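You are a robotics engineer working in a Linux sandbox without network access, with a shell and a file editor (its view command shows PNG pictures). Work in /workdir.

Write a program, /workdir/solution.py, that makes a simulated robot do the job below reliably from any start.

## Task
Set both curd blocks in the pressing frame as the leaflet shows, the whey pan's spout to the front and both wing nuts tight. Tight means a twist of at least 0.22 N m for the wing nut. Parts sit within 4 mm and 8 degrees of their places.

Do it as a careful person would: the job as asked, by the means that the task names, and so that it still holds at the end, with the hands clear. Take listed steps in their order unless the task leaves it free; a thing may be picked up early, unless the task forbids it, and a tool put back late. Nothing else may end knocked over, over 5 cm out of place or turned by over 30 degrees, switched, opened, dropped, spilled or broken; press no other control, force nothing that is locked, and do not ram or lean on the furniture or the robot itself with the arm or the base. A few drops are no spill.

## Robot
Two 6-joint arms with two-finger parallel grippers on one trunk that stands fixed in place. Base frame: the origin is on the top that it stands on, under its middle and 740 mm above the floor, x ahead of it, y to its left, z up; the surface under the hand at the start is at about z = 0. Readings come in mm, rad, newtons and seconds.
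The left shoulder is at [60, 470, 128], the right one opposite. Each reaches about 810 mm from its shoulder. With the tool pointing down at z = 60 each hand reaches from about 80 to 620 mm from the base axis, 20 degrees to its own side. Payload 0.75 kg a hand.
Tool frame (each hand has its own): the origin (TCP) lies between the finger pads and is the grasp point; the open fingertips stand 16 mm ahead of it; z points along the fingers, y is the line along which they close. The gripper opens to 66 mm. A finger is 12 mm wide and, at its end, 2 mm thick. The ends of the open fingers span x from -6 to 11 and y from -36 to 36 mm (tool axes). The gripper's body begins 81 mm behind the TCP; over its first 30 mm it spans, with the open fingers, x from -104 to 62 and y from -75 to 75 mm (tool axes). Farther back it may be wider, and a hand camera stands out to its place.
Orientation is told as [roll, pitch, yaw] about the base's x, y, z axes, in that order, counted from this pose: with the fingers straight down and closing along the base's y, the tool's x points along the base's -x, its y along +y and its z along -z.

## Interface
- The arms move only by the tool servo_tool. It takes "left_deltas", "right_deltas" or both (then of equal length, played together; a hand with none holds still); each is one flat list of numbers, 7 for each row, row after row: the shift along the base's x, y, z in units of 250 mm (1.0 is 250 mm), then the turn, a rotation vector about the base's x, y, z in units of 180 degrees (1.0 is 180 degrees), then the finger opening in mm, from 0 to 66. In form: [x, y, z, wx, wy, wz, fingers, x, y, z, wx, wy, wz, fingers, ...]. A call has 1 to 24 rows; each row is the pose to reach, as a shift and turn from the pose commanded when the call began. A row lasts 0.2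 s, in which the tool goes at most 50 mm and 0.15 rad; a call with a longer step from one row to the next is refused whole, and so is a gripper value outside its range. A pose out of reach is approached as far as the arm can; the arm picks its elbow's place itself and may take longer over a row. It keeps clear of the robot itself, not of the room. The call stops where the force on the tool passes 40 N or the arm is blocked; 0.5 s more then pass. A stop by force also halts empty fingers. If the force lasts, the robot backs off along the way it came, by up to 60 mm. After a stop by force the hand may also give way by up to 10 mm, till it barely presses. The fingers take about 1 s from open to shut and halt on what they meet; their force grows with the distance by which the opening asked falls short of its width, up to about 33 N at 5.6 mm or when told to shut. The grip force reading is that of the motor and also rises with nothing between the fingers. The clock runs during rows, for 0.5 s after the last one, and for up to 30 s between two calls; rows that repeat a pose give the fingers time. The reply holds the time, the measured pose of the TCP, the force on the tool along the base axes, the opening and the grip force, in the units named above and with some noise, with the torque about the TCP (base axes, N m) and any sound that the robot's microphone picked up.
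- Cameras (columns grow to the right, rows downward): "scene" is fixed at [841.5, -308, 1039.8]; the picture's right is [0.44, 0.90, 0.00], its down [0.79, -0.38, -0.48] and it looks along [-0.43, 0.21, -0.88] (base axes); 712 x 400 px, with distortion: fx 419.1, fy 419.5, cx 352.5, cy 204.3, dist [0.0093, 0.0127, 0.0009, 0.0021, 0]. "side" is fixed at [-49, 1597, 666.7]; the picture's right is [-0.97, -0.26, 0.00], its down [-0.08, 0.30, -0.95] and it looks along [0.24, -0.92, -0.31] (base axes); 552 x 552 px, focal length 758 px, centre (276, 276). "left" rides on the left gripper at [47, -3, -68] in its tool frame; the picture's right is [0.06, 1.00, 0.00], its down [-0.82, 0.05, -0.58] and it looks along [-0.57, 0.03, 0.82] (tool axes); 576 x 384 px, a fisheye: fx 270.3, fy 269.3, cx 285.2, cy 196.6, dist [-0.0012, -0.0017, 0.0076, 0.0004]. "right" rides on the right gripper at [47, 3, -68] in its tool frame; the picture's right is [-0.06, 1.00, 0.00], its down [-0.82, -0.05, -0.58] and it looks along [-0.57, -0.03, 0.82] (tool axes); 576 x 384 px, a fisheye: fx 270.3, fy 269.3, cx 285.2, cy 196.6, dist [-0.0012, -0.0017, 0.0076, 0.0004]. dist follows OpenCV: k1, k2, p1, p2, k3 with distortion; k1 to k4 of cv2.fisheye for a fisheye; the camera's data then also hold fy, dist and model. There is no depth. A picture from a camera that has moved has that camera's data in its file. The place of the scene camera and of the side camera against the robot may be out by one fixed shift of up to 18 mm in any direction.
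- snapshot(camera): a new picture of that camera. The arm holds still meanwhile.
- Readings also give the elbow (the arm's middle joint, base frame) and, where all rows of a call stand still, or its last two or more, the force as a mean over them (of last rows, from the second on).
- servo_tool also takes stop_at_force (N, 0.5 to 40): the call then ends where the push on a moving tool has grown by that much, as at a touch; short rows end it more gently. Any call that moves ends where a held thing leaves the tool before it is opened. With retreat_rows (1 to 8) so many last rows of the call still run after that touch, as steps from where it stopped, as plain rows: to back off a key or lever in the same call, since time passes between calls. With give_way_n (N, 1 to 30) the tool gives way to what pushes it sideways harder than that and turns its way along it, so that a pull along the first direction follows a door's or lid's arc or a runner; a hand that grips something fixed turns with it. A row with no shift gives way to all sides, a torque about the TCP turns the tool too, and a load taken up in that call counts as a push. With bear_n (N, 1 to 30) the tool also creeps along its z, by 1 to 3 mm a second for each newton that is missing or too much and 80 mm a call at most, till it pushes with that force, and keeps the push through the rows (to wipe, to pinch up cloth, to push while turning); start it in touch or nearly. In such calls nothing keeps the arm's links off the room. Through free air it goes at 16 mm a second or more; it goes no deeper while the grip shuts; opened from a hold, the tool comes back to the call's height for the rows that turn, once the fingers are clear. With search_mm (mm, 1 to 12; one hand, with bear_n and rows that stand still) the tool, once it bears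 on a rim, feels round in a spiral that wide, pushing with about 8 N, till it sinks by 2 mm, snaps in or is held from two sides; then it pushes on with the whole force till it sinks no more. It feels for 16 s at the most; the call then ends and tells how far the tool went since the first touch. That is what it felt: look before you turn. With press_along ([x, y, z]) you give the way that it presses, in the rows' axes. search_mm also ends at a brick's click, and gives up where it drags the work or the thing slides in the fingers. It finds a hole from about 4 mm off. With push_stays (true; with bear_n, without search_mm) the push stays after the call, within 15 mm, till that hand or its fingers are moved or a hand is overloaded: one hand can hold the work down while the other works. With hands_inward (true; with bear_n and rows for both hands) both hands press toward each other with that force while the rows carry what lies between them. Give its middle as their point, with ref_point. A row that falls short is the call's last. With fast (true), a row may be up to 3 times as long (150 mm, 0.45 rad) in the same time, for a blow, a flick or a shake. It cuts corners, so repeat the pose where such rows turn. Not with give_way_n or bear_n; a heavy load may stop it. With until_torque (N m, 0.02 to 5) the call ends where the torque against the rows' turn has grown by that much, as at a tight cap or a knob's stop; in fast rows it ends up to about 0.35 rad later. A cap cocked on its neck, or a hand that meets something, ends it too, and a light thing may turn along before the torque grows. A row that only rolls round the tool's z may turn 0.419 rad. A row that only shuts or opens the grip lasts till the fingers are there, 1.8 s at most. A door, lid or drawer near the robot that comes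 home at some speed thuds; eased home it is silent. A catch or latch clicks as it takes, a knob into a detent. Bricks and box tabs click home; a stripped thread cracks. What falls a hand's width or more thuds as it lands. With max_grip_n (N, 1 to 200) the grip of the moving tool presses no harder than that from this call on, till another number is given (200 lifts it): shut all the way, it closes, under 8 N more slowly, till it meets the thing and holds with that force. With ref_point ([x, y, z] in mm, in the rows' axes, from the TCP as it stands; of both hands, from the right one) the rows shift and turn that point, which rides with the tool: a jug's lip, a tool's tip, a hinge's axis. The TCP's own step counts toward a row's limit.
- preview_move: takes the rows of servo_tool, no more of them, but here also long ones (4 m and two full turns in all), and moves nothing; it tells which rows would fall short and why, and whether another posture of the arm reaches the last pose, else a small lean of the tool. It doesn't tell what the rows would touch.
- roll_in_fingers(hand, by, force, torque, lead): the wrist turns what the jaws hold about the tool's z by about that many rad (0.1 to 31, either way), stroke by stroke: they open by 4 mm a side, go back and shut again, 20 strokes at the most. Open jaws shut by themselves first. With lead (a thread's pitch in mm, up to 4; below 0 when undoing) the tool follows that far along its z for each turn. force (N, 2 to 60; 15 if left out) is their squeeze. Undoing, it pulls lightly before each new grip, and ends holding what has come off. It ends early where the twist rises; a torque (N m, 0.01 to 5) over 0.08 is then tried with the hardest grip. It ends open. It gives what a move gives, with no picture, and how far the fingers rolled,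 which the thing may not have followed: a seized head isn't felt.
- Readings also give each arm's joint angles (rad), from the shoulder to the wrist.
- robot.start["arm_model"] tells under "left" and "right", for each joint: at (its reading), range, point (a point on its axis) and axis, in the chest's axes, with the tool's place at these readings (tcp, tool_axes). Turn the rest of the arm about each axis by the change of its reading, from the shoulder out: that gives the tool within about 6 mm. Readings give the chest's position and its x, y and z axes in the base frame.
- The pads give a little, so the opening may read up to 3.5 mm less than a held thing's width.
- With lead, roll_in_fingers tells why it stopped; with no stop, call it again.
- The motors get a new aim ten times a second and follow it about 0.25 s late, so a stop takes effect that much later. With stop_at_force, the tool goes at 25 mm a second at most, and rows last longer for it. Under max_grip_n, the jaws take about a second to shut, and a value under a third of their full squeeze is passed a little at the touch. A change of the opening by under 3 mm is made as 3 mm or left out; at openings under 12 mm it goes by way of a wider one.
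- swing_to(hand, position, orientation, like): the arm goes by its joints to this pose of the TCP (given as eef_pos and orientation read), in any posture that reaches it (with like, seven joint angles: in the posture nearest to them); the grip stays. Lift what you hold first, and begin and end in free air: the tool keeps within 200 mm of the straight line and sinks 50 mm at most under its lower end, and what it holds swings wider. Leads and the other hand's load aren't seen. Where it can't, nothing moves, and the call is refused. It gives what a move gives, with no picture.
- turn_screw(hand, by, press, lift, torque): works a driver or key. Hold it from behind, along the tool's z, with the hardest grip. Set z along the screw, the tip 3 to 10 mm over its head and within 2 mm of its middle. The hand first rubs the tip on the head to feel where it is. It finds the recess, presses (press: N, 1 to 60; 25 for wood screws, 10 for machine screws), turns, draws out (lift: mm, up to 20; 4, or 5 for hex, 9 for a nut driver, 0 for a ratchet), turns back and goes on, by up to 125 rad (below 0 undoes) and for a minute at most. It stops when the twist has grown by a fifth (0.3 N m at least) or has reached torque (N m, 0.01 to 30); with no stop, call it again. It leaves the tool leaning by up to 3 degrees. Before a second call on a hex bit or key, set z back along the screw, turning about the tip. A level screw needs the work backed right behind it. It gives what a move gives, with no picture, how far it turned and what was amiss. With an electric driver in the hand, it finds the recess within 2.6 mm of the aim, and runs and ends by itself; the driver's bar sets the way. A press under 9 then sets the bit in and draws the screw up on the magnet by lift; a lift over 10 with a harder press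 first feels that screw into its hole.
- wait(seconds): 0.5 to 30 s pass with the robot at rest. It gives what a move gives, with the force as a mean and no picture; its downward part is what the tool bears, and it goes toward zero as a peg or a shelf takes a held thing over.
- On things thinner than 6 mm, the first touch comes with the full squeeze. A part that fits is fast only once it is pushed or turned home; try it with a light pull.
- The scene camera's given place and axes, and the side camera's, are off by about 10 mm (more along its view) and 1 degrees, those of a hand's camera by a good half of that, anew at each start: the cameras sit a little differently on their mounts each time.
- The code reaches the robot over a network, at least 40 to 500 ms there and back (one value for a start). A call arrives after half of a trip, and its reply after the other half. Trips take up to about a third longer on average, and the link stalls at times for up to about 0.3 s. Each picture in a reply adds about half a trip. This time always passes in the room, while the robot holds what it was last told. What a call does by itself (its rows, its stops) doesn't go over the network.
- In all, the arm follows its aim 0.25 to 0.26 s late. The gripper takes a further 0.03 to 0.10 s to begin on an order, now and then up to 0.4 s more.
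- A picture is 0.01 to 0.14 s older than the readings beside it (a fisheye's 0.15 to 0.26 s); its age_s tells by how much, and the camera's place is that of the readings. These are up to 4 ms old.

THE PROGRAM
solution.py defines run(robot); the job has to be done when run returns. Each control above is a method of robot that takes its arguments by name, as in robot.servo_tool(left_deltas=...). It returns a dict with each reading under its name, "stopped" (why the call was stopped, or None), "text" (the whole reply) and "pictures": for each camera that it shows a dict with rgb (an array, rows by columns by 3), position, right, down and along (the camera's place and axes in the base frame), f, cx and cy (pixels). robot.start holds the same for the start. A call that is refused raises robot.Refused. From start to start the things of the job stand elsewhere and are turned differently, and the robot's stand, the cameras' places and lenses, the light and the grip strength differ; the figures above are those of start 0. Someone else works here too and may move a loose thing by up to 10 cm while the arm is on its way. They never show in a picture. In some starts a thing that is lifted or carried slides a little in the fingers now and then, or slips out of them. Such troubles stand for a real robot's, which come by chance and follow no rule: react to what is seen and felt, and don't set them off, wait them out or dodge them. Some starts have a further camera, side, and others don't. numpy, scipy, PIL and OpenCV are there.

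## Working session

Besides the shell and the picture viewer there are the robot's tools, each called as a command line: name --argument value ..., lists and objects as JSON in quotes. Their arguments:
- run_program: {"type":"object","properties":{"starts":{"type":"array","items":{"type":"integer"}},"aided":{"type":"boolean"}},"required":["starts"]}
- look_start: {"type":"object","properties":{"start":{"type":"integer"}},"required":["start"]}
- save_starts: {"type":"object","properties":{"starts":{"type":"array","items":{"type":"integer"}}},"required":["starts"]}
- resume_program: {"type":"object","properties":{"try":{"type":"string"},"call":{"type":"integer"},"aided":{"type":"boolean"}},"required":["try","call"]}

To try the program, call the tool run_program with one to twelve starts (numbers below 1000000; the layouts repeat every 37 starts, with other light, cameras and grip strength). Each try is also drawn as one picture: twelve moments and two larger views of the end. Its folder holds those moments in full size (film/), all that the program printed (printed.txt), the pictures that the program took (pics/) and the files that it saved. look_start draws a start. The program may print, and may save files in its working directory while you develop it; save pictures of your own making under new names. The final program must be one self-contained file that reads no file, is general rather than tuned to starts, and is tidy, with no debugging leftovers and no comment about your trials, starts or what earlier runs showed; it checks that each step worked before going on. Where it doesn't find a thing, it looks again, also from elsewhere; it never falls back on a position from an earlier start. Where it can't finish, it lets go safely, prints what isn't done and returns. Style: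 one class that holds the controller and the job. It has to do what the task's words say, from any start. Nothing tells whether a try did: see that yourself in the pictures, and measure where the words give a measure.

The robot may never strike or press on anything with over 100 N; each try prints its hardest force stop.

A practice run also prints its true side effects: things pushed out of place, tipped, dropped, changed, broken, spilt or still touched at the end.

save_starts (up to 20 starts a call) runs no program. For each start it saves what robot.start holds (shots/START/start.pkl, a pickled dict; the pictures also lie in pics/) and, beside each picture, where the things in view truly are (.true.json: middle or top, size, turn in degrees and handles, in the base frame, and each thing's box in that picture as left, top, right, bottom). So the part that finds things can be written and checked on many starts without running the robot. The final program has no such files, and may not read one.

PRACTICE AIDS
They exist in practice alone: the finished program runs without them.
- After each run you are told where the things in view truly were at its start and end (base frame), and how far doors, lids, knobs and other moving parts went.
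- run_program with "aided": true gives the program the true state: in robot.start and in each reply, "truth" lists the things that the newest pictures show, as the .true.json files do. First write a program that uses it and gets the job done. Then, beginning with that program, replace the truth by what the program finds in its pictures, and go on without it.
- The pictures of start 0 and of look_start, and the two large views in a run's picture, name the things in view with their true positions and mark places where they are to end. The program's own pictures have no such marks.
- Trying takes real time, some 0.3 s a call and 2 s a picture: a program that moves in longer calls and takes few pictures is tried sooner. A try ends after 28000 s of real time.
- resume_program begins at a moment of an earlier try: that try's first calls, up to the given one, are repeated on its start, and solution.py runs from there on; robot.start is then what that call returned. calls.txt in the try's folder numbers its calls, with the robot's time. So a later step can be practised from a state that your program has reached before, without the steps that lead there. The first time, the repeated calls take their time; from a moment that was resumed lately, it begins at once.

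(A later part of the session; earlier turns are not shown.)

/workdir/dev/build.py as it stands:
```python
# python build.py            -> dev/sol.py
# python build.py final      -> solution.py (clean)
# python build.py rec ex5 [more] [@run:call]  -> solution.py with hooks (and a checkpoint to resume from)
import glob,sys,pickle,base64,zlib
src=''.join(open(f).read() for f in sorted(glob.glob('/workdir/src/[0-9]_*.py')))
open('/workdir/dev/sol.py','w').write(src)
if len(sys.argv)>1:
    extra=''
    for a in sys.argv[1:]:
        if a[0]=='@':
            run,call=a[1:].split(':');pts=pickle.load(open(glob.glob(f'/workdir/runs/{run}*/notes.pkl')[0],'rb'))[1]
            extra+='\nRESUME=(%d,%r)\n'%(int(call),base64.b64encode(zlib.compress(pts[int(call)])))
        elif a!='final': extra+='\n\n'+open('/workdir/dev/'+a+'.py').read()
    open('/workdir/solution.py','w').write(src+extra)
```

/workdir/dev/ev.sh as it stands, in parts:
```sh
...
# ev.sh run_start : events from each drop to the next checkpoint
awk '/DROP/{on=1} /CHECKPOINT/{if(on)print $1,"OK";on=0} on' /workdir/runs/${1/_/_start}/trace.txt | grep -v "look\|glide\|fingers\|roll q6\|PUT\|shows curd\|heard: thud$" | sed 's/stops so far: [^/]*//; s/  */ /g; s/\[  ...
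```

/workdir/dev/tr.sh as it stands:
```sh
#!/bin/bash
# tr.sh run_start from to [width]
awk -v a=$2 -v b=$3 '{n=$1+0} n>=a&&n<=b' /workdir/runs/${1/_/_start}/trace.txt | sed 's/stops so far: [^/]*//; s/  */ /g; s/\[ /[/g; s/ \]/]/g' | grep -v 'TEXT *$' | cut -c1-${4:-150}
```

```bash
cd /workdir/dev; python build.py final; for s in 130 131 132 133 134 135 136 137 138 139 140 141; do echo "== $s: $(grep -v 'look\|glide\|fingers\|roll q6\|PUT\|shows curd\|CHECKPOINT\|TAKE\| frame ' ../runs/057_start$s/trace.txt | sed 's/stops so far: [^/]*//; s/  */ /g; s/\[ /[/g; s/ \]/]/g; s/; the commanded.*//; s/\(-\?[0-9]\+\)\.[0-9]*\( \|\]\)/\1\2/g' | grep -v 'TEXT *$\|torque grew' | awk '$1>30' | cut -c1-130 | tr '\n' ';')"; done
```

```text
== 130: 150 take failed mould;545 tight right gap 0.1;700 tight left gap -0.7;718 tight right gap -0.6;
== 131: 117 TEXT stopped in row 18 (left hand): the held thing left the tool;117 LOST mould [423 41 101];121 refound mould [428 39 0] -> [525 -19 29] lean 90;178 take failed mould;225 LOST mould [142 149 0];226 not seated mould;683 tight right gap 0.2;844 tight left gap -0.6;865 tight right gap -0.3;
== 132: 379 TEXT stopped in row 7 (left hand): the held thing left the tool;379 LOST bar [436 -12 79];383 refound bar [436 -12 0] -> [430 -13 0] lean 0;393 TEXT stopped in row 9 (left hand): the held thing left the tool;393 LOST bar [430 -12 98];397 refound bar [430 -12 0] -> [423 -12 0] lean 0;606 tight right gap 0.1;771 tight left gap -0.0;791 tight right gap -0.2;
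== 133: 522 tight right gap 0.2;554 refound nut [169 -60 -0] -> [95 -22 -0] lean 0;554 take failed nut;716 tight left gap 0.3;734 tight right gap -0.3;
== 134: 280 take failed spring;282 take failed spring;284 refound spring [120 -233 0] -> [95 -296 0] lean 0;539 tight right gap 0.1;685 tight left gap -0.3;706 tight right gap -0.3;
== 135: 582 tight right gap 0.0;735 tight left gap -0.2;754 tight right gap -0.3;
== 136: 156 take failed curd;158 refound curd [371 -107 -0] -> [393 -17 -0] lean 0;158 refound bar [354 269 -0] -> [354 269 0] lean 0;502 tight right gap 0.2;651 tight left gap -0.3;673 TEXT stopped in row 2 (right hand): the held thing left the tool;674 tight right gap -0.4;
== 137: 135 TEXT stopped in row 9 (right hand): the held thing left the tool;135 LOST mould [471 -113 31];569 tight right gap -0.0;635 TEXT stopped in row 8 (left hand): the force on the tool passed its limit at 40 N (the readings are from after the stop);742 tight left gap -0.2;760 tight right gap -0.5;
== 138: 60 take failed guide;62 refound guide [316 187 -0] -> [356 250 0] lean 0;292 TEXT stopped in row 9 (right hand): the held thing left the tool;292 LOST spring [350 -328 32];296 refound spring [350 -328 0] -> [361 -341 0] lean 0;330 take failed pad;561 tight right gap -0.0;710 tight left gap 0.3;728 tight right gap -0.5;
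== 139: 83 take failed mould;85 refound mould [456 -129 0] -> [456 -226 0] lean 0;516 TEXT stopped in row 2 (right hand): the held thing left the tool;523 tight right gap 0.1;670 tight left gap -0.4;688 tight right gap -0.4;
== 140: 391 held up bar;589 tight right gap 0.2;741 tight left gap -0.2;760 tight right gap -0.2;
== 141: 169 refound curd [201 30 0] -> [258 85 -0] lean 0;169 take failed curd;455 not caught;466 not caught;482 not caught;618 tight right gap 0.2;748 tight left gap -0.7;770 tight right gap -0.1;
```

```bash
cd /workdir && cp solution.py tmp/final_v11.py && rm -rf tmp/src_v11 && cp -r src tmp/src_v11 && wc solution.py && awk 'length>100' solution.py | wc -l && python -m pyflakes solution.py 2>&1 | head; grep -n -i -E "debug|trial|start [0-9]|earlier run|truth|open\(|pickle|imwrite" solution.py | head -20; cd dev && ./tr.sh 057_137 620 645
```

```text
  2209  13147 112638 solution.py
0
python3.13: No module named pyflakes
 620 glide err [0.2 -1. 3.1] [-0.3 -0.3 0.1] F [6.8 -10.7 4.3] w 18.6 
 621 look l nut sup 0.91 rel [0.2 -1. 1.9] lean 0.4 yaw 5.7 inhand [1.5 -0.2 -0.1] [0.4 1.2 0.2] | fr99 pa95 ba96 gu70 mo95 fo100 nu91
 622 glide err [-0.3 -0.8 2.8] [-0.4 -0.3 0.] F [3.4 -5. 2.3] w 18.6 
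 623 look l nut sup 0.90 rel [-0.2 -0.8 1.5] lean 0.5 yaw 5.6 inhand [1.4 -0.2 -0.1] [0.4 1.2 0.2] | fr100 pa91 ba96 gu76 mo100 fo86 nu90
 624 glide err [-1. -1. 2.5] [-0.1 -0. 0.1] F [-6. 8.9 -5.] w 18.6 
 625 look l nut sup 0.85 rel [0.1 -1.1 9.9] lean 0.0 yaw 5.7 inhand [1.5 -0.2 -0.2] [0.4 1.3 0.2] | fr100 pa94 ba96 gu72 mo90 fo93 nu85
 626 glide err [-0.6 -0.9 3.3] [-0.1 0. 0.1] F [5.7 -9.6 2.4] w 18.6 
 627 look l nut sup 0.84 rel [0.4 -0.9 10.3] lean 0.1 yaw 5.7 inhand [1.5 -0.3 -0.2] [0.4 1.3 0.2] | fr99 pa89 ba93 gu72 mo86 fo93 nu84
 629 glide err [0.3 1.6 1.7] [0. -0.2 -0.] F [6.6 -12.1 4.] w 18.6 
 630 look l nut sup 0.89 rel [1.3 1.6 8.7] lean 0.2 yaw 5.6 inhand [1.5 -0.2 -0.2] [0.4 1.3 0.3] | fr98 pa95 ba100 gu76 mo86 nu89
 631 glide err [-0.6 0.9 3.4] [-0.1 -0. 0.1] F [-4.6 10.3 -5.5] w 18.6 
 632 look l nut sup 0.88 rel [0.3 0.8 10.4] lean 0.1 yaw 5.7 inhand [1.5 -0.2 -0.2] [0.4 1.3 0.3] | fr99 pa90 ba100 gu79 mo95 fo94 nu88
 633 glide err [-0.4 -0.2 2.] [-0.2 -0.2 -0.1] F [1.8 -2.2 3.] w 18.6 
 634 look l nut sup 0.84 rel [0.7 -0.2 9.] lean 0.3 yaw 5.5 inhand [1.6 -0.3 -0.2] [0.4 1.4 0.3] | fr100 pa94 ba94 gu83 mo99 fo77 nu84
635 TEXT stopped in row 8 (left hand): the force on the tool passed its limit at 40 N (the readings are from after the stop); the commanded pose is no
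 635 glide err [-1.5 0.5 1.5] [0. -0.1 -0.1] F [1.2 0.3 1.] w 18.6 stopped in row 8 (left hand): the force on the tool passed its limit at 40 N (the r
 636 look l nut sup 0.90 rel [-0.4 0.4 0.4] lean 0.1 yaw 5.6 inhand [1.6 -0.2 -0.2] [0.4 1.4 0.4] | fr99 pa82 ba100 gu83 mo99 fo93 nu90
 640 glide err [-0.1 -0. -4.4] [0.1 0. -0.1] F [-6.1 7.1 -9.3] w 18.6 
 641 look l nut sup 1.00 rel [-1.4 -0.1 -2.9] lean 0.6 yaw -79.4 inhand [1.6 -0.2 -0.5] [0.6 1.5 0.7] | fr100 pa93 ba98 gu64 mo93 mo70 fo99 fo55 sp90 
 643 fingers 33.6 -> 33.8 F [3.3 -5.5 1.9]
 644 glide err [0.1 0.9 0.8] [0.3 -0.2 0.1] F [-7.2 10.6 -6.] w 33.8 
 645 look l nut sup 0.92 rel [-0.4 -0.2 -0.4] lean 0.0 yaw -79.6 | fr100 pa95 ba98 gu74 mo84 mo72 fo90 fo79 sp100 sp100 nu98 nu92
645 CHECKPOINT tighten
```

```bash
cd /workdir && ls src && wc -l src/*.py && cd dev && ./tr.sh 057_137 606 622 && grep -n "def " ../solution.py | head -150
```

```text
1_helpers.py
2_models.py
3_sight.py
4_motion.py
5_plan.py
6_skills.py
7_nuts.py
8_job.py
9_run.py
   258 src/1_helpers.py
   374 src/2_models.py
   598 src/3_sight.py
   129 src/4_motion.py
   251 src/5_plan.py
   361 src/6_skills.py
    77 src/7_nuts.py
   157 src/8_job.py
     4 src/9_run.py
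  2209 total
 606 look l nut sup 0.97 rel [-151.1 -82.8 -132.4] lean 1.3 yaw 1.0 inhand [1.2 -0.2 0.2] [0.4 1. 0.1] | fr38 pa56 gu63 mo30 nu97
606 PUT [-22.9 16.3 -5.2 10.]
 609 look l nut sup 0.95 rel [0.8 -0.4 66.3] lean 3.3 yaw 6.0 inhand [1.3 -0.2 0.2] [0.4 1.2 0.2] | fr100 pa84 ba82 gu77 mo93 fo100 nu95
 611 look l nut sup 0.89 rel [-0.6 -0. 17.9] lean 0.2 yaw 5.5 inhand [1.4 -0.2 0.1] [0.4 1.3 0.2] | fr100 pa86 ba97 gu75 mo100 fo100 nu89
 612 glide err [0.1 -0.5 0.2] [-0. -0.1 -0.3] F [8.2 -10.6 3.4] w 18.6 
 613 look l nut sup 0.87 rel [0. -0.4 7.5] lean 0.1 yaw 5.3 inhand [1.4 -0.2 -0.] [0.4 1.3 0.3] | fr100 pa86 ba100 gu75 mo100 fo96 nu87
 614 glide err [-0.5 -1.1 3.4] [-0.3 -0.1 0.2] F [2. -3.3 -0.5] w 18.6 
 615 look l nut sup 0.89 rel [-0.5 -1.5 2.2] lean 0.4 yaw 5.8 inhand [1.4 -0.2 -0.] [0.4 1.3 0.2] | fr100 pa82 ba100 gu79 mo99 fo94 nu89
 616 glide err [0.3 -0.8 3.3] [-0.3 -0.5 0.3] F [4.2 -5.4 2.5] w 18.6 
 617 look l nut sup 0.91 rel [0.6 -0.9 2.1] lean 0.6 yaw 5.9 inhand [1.4 -0.2 -0.1] [0.4 1.2 0.2] | fr100 pa82 ba100 gu69 mo89 nu91
 618 glide err [-0. -0.6 1.2] [-0. -0.1 0.] F [-6.4 9.3 -4.5] w 18.6 
 619 look l nut sup 0.84 rel [0.1 -0.6 8.9] lean 0.1 yaw 5.7 inhand [1.5 -0.2 -0.1] [0.4 1.3 0.3] | fr100 pa90 ba99 gu73 mo98 fo83 nu84
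 620 glide err [0.2 -1. 3.1] [-0.3 -0.3 0.1] F [6.8 -10.7 4.3] w 18.6 
 621 look l nut sup 0.91 rel [0.2 -1. 1.9] lean 0.4 yaw 5.7 inhand [1.5 -0.2 -0.1] [0.4 1.2 0.2] | fr99 pa95 ba96 gu70 mo95 fo100 nu91
 622 glide err [-0.3 -0.8 2.8] [-0.4 -0.3 0.] F [3.4 -5. 2.3] w 18.6 
23:def pose(position=(0, 0, 0), rotation=np.eye(3)):
29:def shift(x=0.0, y=0.0, z=0.0):
33:def turn(axis, angle=1.0):
37:def inverse(frame):
41:def carry(frame, points):
45:def nudged(frame, change):
50:def difference(goal, frame):
56:def steps_between(start, goal, distance, angle):
63:def cross_matrix(v):
67:def unit(v):
71:def heading(frame):
75:def lean(frame):
79:def wrapped(angle, period=2 * np.pi):
88:def bounded(points, **fields):
94:def hull(points, material):
108:def box(xs, ys, zs, material, bevel=0.0):
114:def tube(radius, zs, material, bore=0.0, at=(0, 0)):
123:def chamfered(radius, zs, material, bevel, at=(0, 0)):
128:def shape(solids, ragged=0.0, distinct=np.inf, **fields):
135:def circle_span(radius, start, rays):
142:def ray_span(solid, eye, rays):
157:def aimed_at(ball, eye, rays):
163:def cast(eye, rays, bodies):
181:def silhouette(solid, eye, spacing):
212:def solid_distance(solid, points):
221:def obstacles(bodies):
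230:def clearance(points, around, enough):
245:def skin(solids, spacing):
342:def on_table(spots):
346:def squeezed_curd(opening):
355:def resting(kind, angle):
361:def raised(angle):
366:def toppled(frame):
370:def on_its_side(frame):
418:def finger_points(opening):
422:def ways_to_hold(kind, holds, spare=15):
440:def ways_to_right(kind):
455:def chain(side, joints):
463:def joint_twists(frames):
469:def solve_joints(side, tool):
482:def joint_loads(side, joints):
490:def reachable(side, frame, grip=np.eye(4)):
503:def nearest_posture(side, frame, grip=np.eye(4)):
508:def within_range(joints, margin=0.0):
545:def project(lens, points):
554:def pixel_rays(lens, pixels):
564:def camera_frame(picture):
569:def colour_features(rgb):
574:def likelihoods(features):
585:def contrast(shot, first, second, pixels):
594:def in_view(shot, pixels):
601:def sharp_edges(shot, pixels, normals, by_hue):
617:def match_edges(shot, outline, reach):
684:    def __init__(self, robot):
717:    def take_readings(self, reply):
728:    def loosen_arm(self, arm, travel):
736:    def loosen_waist(self, arm):
745:    def admit(self, thing, base, parent, spread):
751:    def loosen(self, thing, spread):
756:    def drift(self, thing, distance, angle):
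761:    def hand_over(self, thing, parent):
770:    def known(self):
773:    def joint_errors(self, arm):
776:    def pose_of(self, item):
785:    def local_pose(self, thing):
788:    def influence(self, item):
802:    def other(self, arm):
805:    def posture(self, arm):
809:    def bodies(self, arm, without=None):
821:    def take_picture(self, arm):
836:    def cell_owners(self, shot, bodies):
841:    def free_cells(self, shot, height, without=None):
851:    def mask_fingers(self, shot):
857:    def trace(self, shot, item, samples):
869:    def select(outline, keep):
873:    def finger_outline(self, shot):
882:    def outlines(self, shot, items):
914:    def linearise(self, shot, outline):
925:    def sweep(self, shot, outlines, doubt):
963:    def solve(self, shot, outlines, prior, tolerance):
992:    def fit(self, shot, items, least=0.4):
1013:    def sway(self, thing):
1025:    def fit_best(self, shot, cases, judge, enough):
1030:        def restore(state, doubt, bases):
1048:    def look(self, arm, watched=None, elsewhere=()):
1057:        def jolt(place=None):
1062:        def unsettle():
1065:        def agreement():
1089:    def check_moulds(self, shot):
1094:    def check_spout(self, shot):
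1106:    def shading(self, shot, frame, first, second):
1119:    def shows_curd(self, shot, seat):
1123:    def check_mouth(self, shot, mould):
1137:    def calibrate_fingers(self, shot):
1143:    def blobs(self, shot, thing):
1158:    def guesses(thing, spots, rest):
1174:    def ambiguous(thing):
1179:    def try_patch(self, shot, thing, spots):
1184:        def suppose(guess):
1214:    def support(shot, thing, unseen=0.0):
1218:    def discover(self, shot):
1233:    def command(self, arm, aims, opening, **options):
1255:    def relax(self, arm):
1274:    def follow(self, arm, postures, hold=1, touching=False, **options):
1293:    def learn_leads(arm, ways):
1311:    def paced(side, postures, pace):
1325:    def travel(self, arm, *legs, **options):
1333:    def glide(self, arm, goal, pace=12, **options):
1338:    def roll(self, arm, angle, opening, step=0.39, **options):
1349:    def set_fingers(self, arm, opening, **options):
1353:    def outlook(arm, azimuth, radius, roll, tilt=-0.2):
1363:    def room(side, posture, opening, around, enough, load=None, floor=0.0, factor=1.0):
1377:    def load_points(self, arm):
1380:    def route(self, arm, goal, last_opening=None):
1386:        def room(posture, enough, floor=TALLEST_PART, opening=first_opening):
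1389:        def free(first, last, margin):
1398:        def exits(posture, opening, margin):
1403:            def climb(steps, start, length):
1431:    def strain(self, arm, tool):
1440:    def tipping(arm, grip, first, last):
1445:    def stance(self, arm, thing, frame, grip, heights, around, limit, source=None):
1472:    def surroundings(self, thing):
1477:    def grip_cost(thing, grip, arm):
1482:    def plan_move(self, thing, source, seat, limit=5.0):
1502:    def seat_pose(self, seat):
1505:    def free_seats(self, thing, rest=0.0):
1521:    def plan_relay(self, thing, seat, limit, rest=0.0):
1536:    def plan_drag(self, bar, seat):
1545:        def slides_freely(plan):
1563:    def lying_about(self):
1567:    def is_blocked(self, seat, kind):
1573:    def plan(self, things, seat):
1596:    def plan_clearing(self, things, seat):
1598:        def gap(other, frame):
1614:    def go(self, arm, tool, **options):
1619:    def park(self, arm):
1624:    def approach(self, arm, goal, check, opening=None):
1635:    def lift(self, arm, height):
1639:    def settle(self, arm, goal, sideways, upright, tries, eye=None, **options):
1657:    def draw_clear(self, arm):
1661:        def merit(way):
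1674:    def grasp(self, plan):
1683:        def goal(height=APPROACH):
1686:        def as_planned(near=False):
1718:    def drag(self, plan):
1725:    def take(self, plan):
1741:    def burden(arm, sag):
1746:    def unload(self, arm, opening):
1757:    def off_seat(self, thing, seat):
1762:    def way_home(self, seat):
```

run_program --starts '[142,143,144,145,146,147,148,149,150,151,152,153]'

```text
start 142: the program ran to its end; ended at 1457 s after 750 calls; force stops 0; side effects: none; picture: runs/058_start142/film.png
truly, at the start (base frame, mm): whey pan middle [286.0, 198.0, 9.0], turned -72.0 degrees; mould guide middle [433.0, 140.0, 15.0], turned -94.0 degrees; baby mould middle [462.0, -94.0, 33.0], turned -22.0 degrees; curd block middle [470.0, -309.0, 23.0], turned -97.0 degrees; mould follower middle [167.0, -211.0, 18.0], turned 103.0 degrees; press spring middle [356.0, -511.0, 20.0], turned 31.0 degrees; spring pad middle [408.0, 290.0, 9.0], turned -77.0 degrees; baby mould middle [586.0, -415.0, 33.0], turned -166.0 degrees; curd block middle [380.0, -409.0, 23.0], turned -108.0 degrees; mould follower middle [257.0, -118.0, 18.0], turned -106.0 degrees; press spring middle [285.0, -425.0, 20.0], turned -101.0 degrees; spring pad middle [52.0, 80.0, 9.0], turned -154.0 degrees; pressing bar middle [536.0, 185.0, 9.0], turned -83.0 degrees; wing nut middle [336.0, -327.0, 13.0], turned -72.0 degrees; wing nut middle [183.0, -427.0, 13.0], turned -58.0 degrees
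truly, at the end (base frame, mm): whey pan middle [353.0, -90.0, 29.0], turned -90.0 degrees; mould guide middle [370.0, -90.0, 39.0], turned 90.0 degrees; baby mould middle [370.0, -137.0, 57.0], turned -7.0 degrees; curd block middle [370.0, -138.0, 51.0], turned -79.0 degrees; mould follower middle [370.0, -41.0, 92.0], turned 89.0 degrees; press spring middle [371.0, -137.0, 106.0], turned 78.0 degrees; spring pad middle [369.0, -40.0, 127.0], turned -78.0 degrees; baby mould middle [370.0, -42.0, 57.0], turned -120.0 degrees; curd block middle [370.0, -42.0, 51.0], turned -63.0 degrees; mould follower middle [371.0, -138.0, 92.0], turned -120.0 degrees; press spring middle [370.0, -40.0, 106.0], turned -56.0 degrees; spring pad middle [372.0, -138.0, 127.0], turned -168.0 degrees; pressing bar middle [370.0, -89.0, 146.0], turned -90.0 degrees; wing nut middle [370.0, -198.0, 167.0], turned -174.0 degrees; wing nut middle [370.0, 18.0, 167.0], turned 87.0 degrees

start 143: the program ran to its end; ended at 1228 s after 700 calls; force stops 0; side effects: none; picture: runs/058_start143/film.png
truly, at the start (base frame, mm): whey pan middle [299.0, 248.0, 9.0], turned -76.0 degrees; mould guide middle [463.0, 169.0, 15.0], turned -80.0 degrees; baby mould middle [468.0, -73.0, 33.0], turned 38.0 degrees; curd block middle [371.0, -244.0, 23.0], turned -76.0 degrees; mould follower middle [526.0, -473.0, 18.0], turned -38.0 degrees; press spring middle [170.0, -19.0, 20.0], turned 63.0 degrees; spring pad middle [136.0, 332.0, 9.0], turned 62.0 degrees; baby mould middle [341.0, -351.0, 33.0], turned 144.0 degrees; curd block middle [469.0, -365.0, 23.0], turned -100.0 degrees; mould follower middle [312.0, -494.0, 18.0], turned -177.0 degrees; press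 spring middle [84.0, -240.0, 20.0], turned 73.0 degrees; spring pad middle [99.0, 137.0, 9.0], turned 155.0 degrees; pressing bar middle [597.0, 333.0, 9.0], turned -95.0 degrees; wing nut middle [297.0, -165.0, 13.0], turned -53.0 degrees; wing nut middle [200.0, -259.0, 13.0], turned -84.0 degrees; leaflet middle [671.0, -47.0, 133.0], turned -90.0 degrees
truly, at the end (base frame, mm): whey pan middle [352.0, -39.0, 29.0], turned -90.0 degrees; mould guide middle [369.0, -40.0, 39.0], turned 91.0 degrees; baby mould middle [370.0, 8.0, 57.0], turned 71.0 degrees; curd block middle [369.0, 7.0, 51.0], turned -55.0 degrees; mould follower middle [371.0, 8.0, 92.0], turned 5.0 degrees; press spring middle [370.0, 10.0, 106.0], turned 33.0 degrees; spring pad middle [370.0, -88.0, 127.0], turned -102.0 degrees; baby mould middle [370.0, -88.0, 57.0], turned 156.0 degrees; curd block middle [368.0, -89.0, 51.0], turned -62.0 degrees; mould follower middle [371.0, -87.0, 92.0], turned -118.0 degrees; press spring middle [370.0, -87.0, 106.0], turned 43.0 degrees; spring pad middle [369.0, 10.0, 127.0], turned -161.0 degrees; pressing bar middle [371.0, -41.0, 146.0], turned -90.0 degrees; wing nut middle [370.0, 68.0, 167.0], turned -109.0 degrees; wing nut middle [370.0, -148.0, 167.0], turned -143.0 degrees

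start 144: the program ran to its end; ended at 1558 s after 767 calls; force stops 0; side effects: none; picture: runs/058_start144/film.png
truly, at the start (base frame, mm): whey pan middle [165.0, 196.0, 9.0], turned -93.0 degrees; mould guide middle [445.0, 292.0, 15.0], turned -78.0 degrees; baby mould middle [518.0, -4.0, 33.0], turned -170.0 degrees; curd block middle [380.0, -147.0, 23.0], turned -111.0 degrees; mould follower middle [258.0, -310.0, 18.0], turned -105.0 degrees; press spring middle [162.0, -373.0, 20.0], turned -105.0 degrees; spring pad middle [253.0, 501.0, 9.0], turned -143.0 degrees; baby mould middle [489.0, -313.0, 33.0], turned -60.0 degrees; curd block middle [393.0, -291.0, 23.0], turned -78.0 degrees; mould follower middle [262.0, -65.0, 18.0], turned -75.0 degrees; press spring middle [353.0, -393.0, 20.0], turned -55.0 degrees; spring pad middle [335.0, 497.0, 9.0], turned 87.0 degrees; pressing bar middle [544.0, 394.0, 9.0], turned -90.0 degrees; wing nut middle [160.0, -138.0, 13.0], turned -115.0 degrees; wing nut middle [331.0, -233.0, 13.0], turned -102.0 degrees
truly, at the end (base frame, mm): whey pan middle [353.0, 60.0, 29.0], turned -90.0 degrees; mould guide middle [370.0, 60.0, 39.0], turned -90.0 degrees; baby mould middle [371.0, 108.0, 57.0], turned -78.0 degrees; curd block middle [371.0, 11.0, 51.0], turned -95.0 degrees; mould follower middle [370.0, 12.0, 92.0], turned 135.0 degrees; press spring middle [370.0, 108.0, 106.0], turned 88.0 degrees; spring pad middle [370.0, 12.0, 127.0], turned 112.0 degrees; baby mould middle [370.0, 12.0, 57.0], turned 136.0 degrees; curd block middle [372.0, 106.0, 51.0], turned 10.0 degrees; mould follower middle [370.0, 108.0, 92.0], turned 46.0 degrees; press spring middle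 [370.0, 13.0, 106.0], turned -144.0 degrees; spring pad middle [369.0, 108.0, 127.0], turned 42.0 degrees; pressing bar middle [371.0, 59.0, 146.0], turned -90.0 degrees; wing nut middle [370.0, -48.0, 167.0], turned -36.0 degrees; wing nut middle [370.0, 168.0, 167.0], turned 100.0 degrees

start 145: the program ran to its end; ended at 1547 s after 744 calls; force stops 0; side effects: none; picture: runs/058_start145/film.png
truly, at the start (base frame, mm): whey pan middle [257.0, 147.0, 9.0], turned -70.0 degrees; mould guide middle [418.0, 237.0, 15.0], turned 96.0 degrees; baby mould middle [471.0, -110.0, 33.0], turned 22.0 degrees; curd block middle [458.0, -260.0, 23.0], turned -35.0 degrees; mould follower middle [268.0, -26.0, 18.0], turned -25.0 degrees; press spring middle [369.0, -449.0, 20.0], turned -65.0 degrees; spring pad middle [253.0, 414.0, 9.0], turned 35.0 degrees; baby mould middle [533.0, -369.0, 33.0], turned 112.0 degrees; curd block middle [416.0, -382.0, 23.0], turned 156.0 degrees; mould follower middle [224.0, -149.0, 18.0], turned -6.0 degrees; press spring middle [386.0, -614.0, 20.0], turned 84.0 degrees; spring pad middle [408.0, 371.0, 9.0], turned 170.0 degrees; pressing bar middle [535.0, 140.0, 9.0], turned -90.0 degrees; wing nut middle [344.0, -296.0, 13.0], turned -89.0 degrees; wing nut middle [148.0, -283.0, 13.0], turned -70.0 degrees; leaflet middle [676.0, -87.0, 133.0], turned -91.0 degrees
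truly, at the end (base frame, mm): whey pan middle [353.0, -91.0, 29.0], turned -90.0 degrees; mould guide middle [370.0, -90.0, 39.0], turned -90.0 degrees; baby mould middle [370.0, -138.0, 57.0], turned -55.0 degrees; curd block middle [371.0, -137.0, 51.0], turned -23.0 degrees; mould follower middle [371.0, -138.0, 92.0], turned -100.0 degrees; press spring middle [371.0, -40.0, 106.0], turned -5.0 degrees; spring pad middle [370.0, -137.0, 127.0], turned -174.0 degrees; baby mould middle [370.0, -42.0, 57.0], turned 167.0 degrees; curd block middle [369.0, -42.0, 51.0], turned -161.0 degrees; mould follower middle [370.0, -41.0, 92.0], turned -5.0 degrees; press spring middle [371.0, -137.0, 106.0], turned 143.0 degrees; spring pad middle [370.0, -40.0, 127.0], turned 156.0 degrees; pressing bar middle [370.0, -89.0, 146.0], turned -90.0 degrees; wing nut middle [370.0, 18.0, 167.0], turned -93.0 degrees; wing nut middle [370.0, -198.0, 167.0], turned 3.0 degrees

start 146: the program ran to its end; ended at 1414 s after 703 calls; force stops 0; side effects: none; picture: runs/058_start146/film.png
truly, at the start (base frame, mm): whey pan middle [301.0, 256.0, 9.0], turned -79.0 degrees; mould guide middle [439.0, 273.0, 15.0], turned -90.0 degrees; baby mould middle [498.0, -312.0, 33.0], turned -57.0 degrees; curd block middle [496.0, -133.0, 23.0], turned -21.0 degrees; mould follower middle [277.0, 42.0, 18.0], turned 95.0 degrees; press spring middle [250.0, -82.0, 20.0], turned -46.0 degrees; spring pad middle [332.0, 408.0, 9.0], turned -161.0 degrees; baby mould middle [339.0, -346.0, 33.0], turned 155.0 degrees; curd block middle [405.0, -225.0, 23.0], turned -85.0 degrees; mould follower middle [417.0, -496.0, 18.0], turned -24.0 degrees; press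 spring middle [287.0, -219.0, 20.0], turned -90.0 degrees; spring pad middle [150.0, 131.0, 9.0], turned -74.0 degrees; pressing bar middle [526.0, 84.0, 9.0], turned -87.0 degrees; wing nut middle [167.0, -218.0, 13.0], turned -59.0 degrees; wing nut middle [240.0, -385.0, 13.0], turned -66.0 degrees; leaflet middle [678.0, -69.0, 133.0], turned -90.0 degrees
truly, at the end (base frame, mm): whey pan middle [353.0, -40.0, 29.0], turned -90.0 degrees; mould guide middle [370.0, -40.0, 39.0], turned 90.0 degrees; baby mould middle [370.0, 8.0, 57.0], turned 3.0 degrees; curd block middle [370.0, 7.0, 51.0], turned -9.0 degrees; mould follower middle [371.0, 9.0, 92.0], turned 79.0 degrees; press spring middle [371.0, -89.0, 106.0], turned -153.0 degrees; spring pad middle [370.0, -89.0, 127.0], turned -12.0 degrees; baby mould middle [370.0, -89.0, 57.0], turned 150.0 degrees; curd block middle [371.0, -88.0, 51.0], turned -31.0 degrees; mould follower middle [370.0, -89.0, 92.0], turned 34.0 degrees; press spring middle [370.0, 9.0, 106.0], turned -75.0 degrees; spring pad middle [369.0, 8.0, 127.0], turned -105.0 degrees; pressing bar middle [371.0, -40.0, 146.0], turned -90.0 degrees; wing nut middle [370.0, -148.0, 167.0], turned 10.0 degrees; wing nut middle [370.0, 68.0, 167.0], turned -89.0 degrees

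start 147: the program ran to its end; ended at 1420 s after 783 calls; force stops 0; side effects: none; picture: runs/058_start147/film.png
truly, at the start (base frame, mm): whey pan middle [175.0, 130.0, 9.0], turned -94.0 degrees; mould guide middle [325.0, 166.0, 15.0], turned -109.0 degrees; baby mould middle [460.0, -77.0, 33.0], turned 76.0 degrees; curd block middle [509.0, -245.0, 23.0], turned -114.0 degrees; mould follower middle [258.0, -247.0, 18.0], turned -172.0 degrees; press spring middle [296.0, -345.0, 20.0], turned 55.0 degrees; spring pad middle [168.0, 268.0, 9.0], turned -33.0 degrees; baby mould middle [291.0, -563.0, 33.0], turned 138.0 degrees; curd block middle [504.0, -414.0, 23.0], turned -118.0 degrees; mould follower middle [255.0, -48.0, 18.0], turned 91.0 degrees; press spring middle [429.0, -267.0, 20.0], turned 93.0 degrees; spring pad middle [299.0, 346.0, 9.0], turned -135.0 degrees; pressing bar middle [504.0, 197.0, 9.0], turned 91.0 degrees; wing nut middle [192.0, -198.0, 13.0], turned -111.0 degrees; wing nut middle [224.0, -318.0, 13.0], turned -112.0 degrees; leaflet middle [676.0, -81.0, 133.0], turned -90.0 degrees
truly, at the end (base frame, mm): whey pan middle [354.0, -90.0, 29.0], turned -90.0 degrees; mould guide middle [370.0, -90.0, 39.0], turned 90.0 degrees; baby mould middle [370.0, -139.0, 57.0], turned 77.0 degrees; curd block middle [371.0, -42.0, 51.0], turned -86.0 degrees; mould follower middle [371.0, -139.0, 92.0], turned 173.0 degrees; press spring middle [371.0, -41.0, 106.0], turned 86.0 degrees; spring pad middle [371.0, -139.0, 127.0], turned 177.0 degrees; baby mould middle [371.0, -42.0, 57.0], turned -146.0 degrees; curd block middle [369.0, -139.0, 51.0], turned -75.0 degrees; mould follower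 middle [371.0, -41.0, 92.0], turned 91.0 degrees; press spring middle [371.0, -139.0, 106.0], turned 138.0 degrees; spring pad middle [371.0, -41.0, 127.0], turned 135.0 degrees; pressing bar middle [371.0, -91.0, 146.0], turned 90.0 degrees; wing nut middle [370.0, 18.0, 167.0], turned 73.0 degrees; wing nut middle [370.0, -198.0, 167.0], turned 5.0 degrees

start 148: the program ran to its end; ended at 1345 s after 731 calls; force stops 0; side effects: none; picture: runs/058_start148/film.png
truly, at the start (base frame, mm): whey pan middle [269.0, 236.0, 9.0], turned -96.0 degrees; mould guide middle [424.0, 214.0, 15.0], turned 63.0 degrees; baby mould middle [462.0, -181.0, 33.0], turned 122.0 degrees; curd block middle [348.0, -289.0, 23.0], turned -72.0 degrees; mould follower middle [678.0, -317.0, 18.0], turned -125.0 degrees; press spring middle [270.0, -559.0, 20.0], turned 52.0 degrees; spring pad middle [258.0, -12.0, 9.0], turned 103.0 degrees; baby mould middle [503.0, -342.0, 33.0], turned -9.0 degrees; curd block middle [425.0, -328.0, 23.0], turned -92.0 degrees; mould follower middle [150.0, -351.0, 18.0], turned 15.0 degrees; press spring middle [439.0, -410.0, 20.0], turned 47.0 degrees; spring pad middle [281.0, 426.0, 9.0], turned -151.0 degrees; pressing bar middle [469.0, 384.0, 9.0], turned 2.0 degrees; wing nut middle [218.0, -244.0, 13.0], turned -81.0 degrees; wing nut middle [266.0, -344.0, 13.0], turned -109.0 degrees
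truly, at the end (base frame, mm): whey pan middle [353.0, -40.0, 29.0], turned -90.0 degrees; mould guide middle [370.0, -40.0, 39.0], turned -90.0 degrees; baby mould middle [370.0, -88.0, 57.0], turned 153.0 degrees; curd block middle [370.0, -88.0, 51.0], turned -64.0 degrees; mould follower middle [370.0, 9.0, 92.0], turned -77.0 degrees; press spring middle [371.0, -87.0, 106.0], turned -176.0 degrees; spring pad middle [369.0, 11.0, 127.0], turned 89.0 degrees; baby mould middle [369.0, 8.0, 57.0], turned 23.0 degrees; curd block middle [368.0, 8.0, 51.0], turned -64.0 degrees; mould follower middle [370.0, -88.0, 92.0], turned -15.0 degrees; press spring middle [370.0, 10.0, 106.0], turned 79.0 degrees; spring pad middle [371.0, -87.0, 127.0], turned -16.0 degrees; pressing bar middle [371.0, -39.0, 146.0], turned 90.0 degrees; wing nut middle [370.0, 68.0, 167.0], turned 91.0 degrees; wing nut middle [370.0, -148.0, 167.0], turned 9.0 degrees

start 149: the program ran to its end; ended at 1459 s after 817 calls; force stops 0; side effects: none; picture: runs/058_start149/film.png
truly, at the start (base frame, mm): whey pan middle [257.0, 140.0, 9.0], turned -106.0 degrees; mould guide middle [423.0, 239.0, 15.0], turned -101.0 degrees; baby mould middle [328.0, -337.0, 33.0], turned 87.0 degrees; curd block middle [497.0, -235.0, 23.0], turned -121.0 degrees; mould follower middle [231.0, -458.0, 18.0], turned 85.0 degrees; press spring middle [343.0, -571.0, 20.0], turned -125.0 degrees; spring pad middle [210.0, 433.0, 9.0], turned -17.0 degrees; baby mould middle [410.0, -468.0, 33.0], turned 42.0 degrees; curd block middle [412.0, -376.0, 23.0], turned -102.0 degrees; mould follower middle [506.0, -46.0, 18.0], turned -40.0 degrees; press spring middle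 [239.0, -69.0, 20.0], turned 18.0 degrees; spring pad middle [431.0, 407.0, 9.0], turned 114.0 degrees; pressing bar middle [524.0, 184.0, 9.0], turned -95.0 degrees; wing nut middle [172.0, -203.0, 13.0], turned -83.0 degrees; wing nut middle [144.0, -296.0, 13.0], turned 128.0 degrees
truly, at the end (base frame, mm): whey pan middle [352.0, -39.0, 29.0], turned -90.0 degrees; mould guide middle [370.0, -40.0, 39.0], turned 91.0 degrees; baby mould middle [370.0, 8.0, 57.0], turned 115.0 degrees; curd block middle [369.0, 6.0, 51.0], turned -89.0 degrees; mould follower middle [371.0, -88.0, 92.0], turned 131.0 degrees; press spring middle [371.0, -89.0, 106.0], turned 25.0 degrees; spring pad middle [371.0, -89.0, 127.0], turned 132.0 degrees; baby mould middle [371.0, -88.0, 57.0], turned 87.0 degrees; curd block middle [371.0, -89.0, 51.0], turned -58.0 degrees; mould follower middle [371.0, 8.0, 92.0], turned -24.0 degrees; press spring middle [371.0, 9.0, 106.0], turned 23.0 degrees; spring pad middle [370.0, 10.0, 127.0], turned 41.0 degrees; pressing bar middle [370.0, -40.0, 146.0], turned -90.0 degrees; wing nut middle [370.0, -148.0, 167.0], turned 9.0 degrees; wing nut middle [370.0, 68.0, 167.0], turned -93.0 degrees

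start 150: the program ran to its end; ended at 1308 s after 743 calls; force stops 0; side effects: none; picture: runs/058_start150/film.png
truly, at the start (base frame, mm): whey pan middle [293.0, 230.0, 9.0], turned -90.0 degrees; mould guide middle [493.0, 210.0, 15.0], turned -89.0 degrees; baby mould middle [419.0, -386.0, 33.0], turned 77.0 degrees; curd block middle [314.0, -284.0, 23.0], turned -94.0 degrees; mould follower middle [196.0, -30.0, 18.0], turned 157.0 degrees; press spring middle [295.0, -194.0, 20.0], turned 129.0 degrees; spring pad middle [193.0, 325.0, 9.0], turned -119.0 degrees; baby mould middle [500.0, -477.0, 33.0], turned 152.0 degrees; curd block middle [438.0, -295.0, 23.0], turned -100.0 degrees; mould follower middle [405.0, -567.0, 18.0], turned -85.0 degrees; press spring middle [205.0, -434.0, 20.0], turned 109.0 degrees; spring pad middle [275.0, 4.0, 9.0], turned 85.0 degrees; pressing bar middle [481.0, 386.0, 9.0], turned -170.0 degrees; wing nut middle [171.0, -199.0, 13.0], turned -108.0 degrees; wing nut middle [237.0, -271.0, 13.0], turned -43.0 degrees; leaflet middle [630.0, -119.0, 133.0], turned -80.0 degrees
truly, at the end (base frame, mm): whey pan middle [354.0, -40.0, 29.0], turned -90.0 degrees; mould guide middle [370.0, -39.0, 39.0], turned 90.0 degrees; baby mould middle [370.0, -88.0, 57.0], turned 108.0 degrees; curd block middle [370.0, 10.0, 51.0], turned -66.0 degrees; mould follower middle [371.0, 9.0, 92.0], turned 140.0 degrees; press spring middle [371.0, 10.0, 106.0], turned 114.0 degrees; spring pad middle [371.0, -88.0, 127.0], turned 91.0 degrees; baby mould middle [370.0, 9.0, 57.0], turned -150.0 degrees; curd block middle [370.0, -88.0, 51.0], turned -65.0 degrees; mould follower middle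 [370.0, -88.0, 92.0], turned -11.0 degrees; press spring middle [370.0, -89.0, 106.0], turned -160.0 degrees; spring pad middle [370.0, 9.0, 127.0], turned 55.0 degrees; pressing bar middle [371.0, -40.0, 146.0], turned -90.0 degrees; wing nut middle [370.0, -148.0, 167.0], turned 10.0 degrees; wing nut middle [370.0, 68.0, 167.0], turned 92.0 degrees

start 151: the program ran to its end; ended at 1400 s after 733 calls; force stops 0; side effects: none; picture: runs/058_start151/film.png
truly, at the start (base frame, mm): whey pan middle [296.0, 330.0, 9.0], turned -88.0 degrees; mould guide middle [420.0, 353.0, 15.0], turned -96.0 degrees; baby mould middle [577.0, -303.0, 33.0], turned -125.0 degrees; curd block middle [534.0, -45.0, 23.0], turned -97.0 degrees; mould follower middle [143.0, 17.0, 18.0], turned 113.0 degrees; press spring middle [292.0, -40.0, 20.0], turned -175.0 degrees; spring pad middle [67.0, 299.0, 9.0], turned -68.0 degrees; baby mould middle [343.0, -185.0, 33.0], turned 179.0 degrees; curd block middle [449.0, -275.0, 23.0], turned -110.0 degrees; mould follower middle [173.0, -307.0, 18.0], turned 145.0 degrees; press spring middle [381.0, -384.0, 20.0], turned 165.0 degrees; spring pad middle [355.0, 585.0, 9.0], turned -72.0 degrees; pressing bar middle [527.0, 242.0, 9.0], turned -99.0 degrees; wing nut middle [204.0, -138.0, 13.0], turned -117.0 degrees; wing nut middle [269.0, -171.0, 13.0], turned -114.0 degrees
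truly, at the end (base frame, mm): whey pan middle [353.0, 59.0, 29.0], turned -90.0 degrees; mould guide middle [370.0, 60.0, 39.0], turned -89.0 degrees; baby mould middle [370.0, 108.0, 57.0], turned -106.0 degrees; curd block middle [370.0, 11.0, 51.0], turned -159.0 degrees; mould follower middle [370.0, 108.0, 92.0], turned 145.0 degrees; press spring middle [371.0, 108.0, 106.0], turned -42.0 degrees; spring pad middle [370.0, 12.0, 127.0], turned 98.0 degrees; baby mould middle [370.0, 11.0, 57.0], turned -59.0 degrees; curd block middle [369.0, 109.0, 51.0], turned -39.0 degrees; mould follower middle [370.0, 12.0, 92.0], turned -4.0 degrees; press spring middle [370.0, 11.0, 106.0], turned 76.0 degrees; spring pad middle [370.0, 108.0, 127.0], turned -131.0 degrees; pressing bar middle [370.0, 60.0, 146.0], turned -90.0 degrees; wing nut middle [370.0, -48.0, 167.0], turned -43.0 degrees; wing nut middle [370.0, 168.0, 167.0], turned 99.0 degrees

start 152: the program ran to its end; ended at 1445 s after 730 calls; force stops 0; side effects: none; picture: runs/058_start152/film.png
truly, at the start (base frame, mm): whey pan middle [242.0, 311.0, 9.0], turned -84.0 degrees; mould guide middle [439.0, 277.0, 15.0], turned -84.0 degrees; baby mould middle [682.0, -295.0, 33.0], turned 126.0 degrees; curd block middle [330.0, -164.0, 23.0], turned -58.0 degrees; mould follower middle [250.0, 136.0, 18.0], turned -56.0 degrees; press spring middle [574.0, -245.0, 20.0], turned -11.0 degrees; spring pad middle [261.0, 526.0, 9.0], turned -131.0 degrees; baby mould middle [200.0, -387.0, 33.0], turned -57.0 degrees; curd block middle [421.0, -223.0, 23.0], turned 107.0 degrees; mould follower middle [368.0, -379.0, 18.0], turned -77.0 degrees; press spring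 middle [223.0, 28.0, 20.0], turned -8.0 degrees; spring pad middle [357.0, 410.0, 9.0], turned 27.0 degrees; pressing bar middle [580.0, 425.0, 9.0], turned -64.0 degrees; wing nut middle [210.0, -124.0, 13.0], turned -62.0 degrees; wing nut middle [222.0, -208.0, 13.0], turned -123.0 degrees
truly, at the end (base frame, mm): whey pan middle [353.0, 61.0, 29.0], turned -90.0 degrees; mould guide middle [369.0, 60.0, 39.0], turned -90.0 degrees; baby mould middle [370.0, 108.0, 57.0], turned 171.0 degrees; curd block middle [369.0, 11.0, 51.0], turned -40.0 degrees; mould follower middle [371.0, 108.0, 92.0], turned -40.0 degrees; press spring middle [369.0, 12.0, 106.0], turned -14.0 degrees; spring pad middle [370.0, 107.0, 127.0], turned 169.0 degrees; baby mould middle [370.0, 12.0, 57.0], turned 64.0 degrees; curd block middle [369.0, 107.0, 51.0], turned -166.0 degrees; mould follower middle [370.0, 12.0, 92.0], turned 88.0 degrees; press spring middle [371.0, 108.0, 106.0], turned 7.0 degrees; spring pad middle [370.0, 12.0, 127.0], turned -4.0 degrees; pressing bar middle [371.0, 59.0, 146.0], turned -90.0 degrees; wing nut middle [370.0, 168.0, 167.0], turned 99.0 degrees; wing nut middle [370.0, -48.0, 167.0], turned -137.0 degrees

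start 153: the program ran to its end; ended at 1249 s after 694 calls; force stops 0; side effects: none; picture: runs/058_start153/film.png
truly, at the start (base frame, mm): whey pan middle [327.0, 351.0, 9.0], turned -95.0 degrees; mould guide middle [196.0, 129.0, 15.0], turned 158.0 degrees; baby mould middle [454.0, -424.0, 33.0], turned -2.0 degrees; curd block middle [362.0, -148.0, 23.0], turned -106.0 degrees; mould follower middle [467.0, -141.0, 18.0], turned -72.0 degrees; press spring middle [280.0, -236.0, 20.0], turned 17.0 degrees; spring pad middle [165.0, 367.0, 9.0], turned -180.0 degrees; baby mould middle [127.0, -346.0, 33.0], turned 64.0 degrees; curd block middle [377.0, -268.0, 23.0], turned -65.0 degrees; mould follower middle [653.0, -245.0, 18.0], turned 99.0 degrees; press spring middle [670.0, -167.0, 20.0], turned -133.0 degrees; spring pad middle [305.0, 522.0, 9.0], turned -135.0 degrees; pressing bar middle [508.0, 296.0, 9.0], turned -103.0 degrees; wing nut middle [231.0, -35.0, 13.0], turned 131.0 degrees; wing nut middle [277.0, -140.0, 13.0], turned 82.0 degrees
truly, at the end (base frame, mm): whey pan middle [352.0, 60.0, 29.0], turned -90.0 degrees; mould guide middle [370.0, 60.0, 39.0], turned -90.0 degrees; baby mould middle [369.0, 108.0, 57.0], turned 0.0 degrees; curd block middle [370.0, 11.0, 51.0], turned -86.0 degrees; mould follower middle [370.0, 12.0, 92.0], turned -177.0 degrees; press spring middle [370.0, 11.0, 106.0], turned -125.0 degrees; spring pad middle [370.0, 11.0, 127.0], turned 30.0 degrees; baby mould middle [370.0, 12.0, 57.0], turned 171.0 degrees; curd block middle [370.0, 109.0, 51.0], turned 11.0 degrees; mould follower middle [370.0, 107.0, 92.0], turned 131.0 degrees; press spring middle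 [370.0, 107.0, 106.0], turned -121.0 degrees; spring pad middle [369.0, 108.0, 127.0], turned 166.0 degrees; pressing bar middle [370.0, 60.0, 146.0], turned -90.0 degrees; wing nut middle [370.0, 168.0, 167.0], turned -84.0 degrees; wing nut middle [370.0, -48.0, 167.0], turned 150.0 degrees
```

```bash
cd /workdir && for s in 142 143 144 145 146 147 148 149 150 151 152 153; do d=runs/058_start$s; echo "== $s: $(cat $d/printed.txt | tr '\n' '|' | cut -c1-400)"; echo "  swing_to: $(grep -c swing_to $d/calls.txt)  stops: $(grep -c -i 'stopped' $d/calls.txt)"; done; ls runs/058_start142; head -5 runs/058_start142/calls.txt
```

```text
== 142: 
  swing_to: 8  stops: 0
== 143: 
  swing_to: 5  stops: 0
== 144: 
  swing_to: 5  stops: 0
== 145: 
  swing_to: 7  stops: 0
== 146: 
  swing_to: 7  stops: 0
== 147: 
  swing_to: 9  stops: 0
== 148: 
  swing_to: 10  stops: 0
== 149: 
  swing_to: 8  stops: 0
== 150: 
  swing_to: 12  stops: 0
== 151: 
  swing_to: 8  stops: 0
== 152: 
  swing_to: 6  stops: 0
== 153: 
  swing_to: 5  stops: 0
calls.txt
film
film.png
pics
printed.txt
solution.py
1 0.8 s swing_to
2 3.5 s servo_tool
3 3.7 s snapshot
4 4.9 s swing_to
5 8.0 s servo_tool
```

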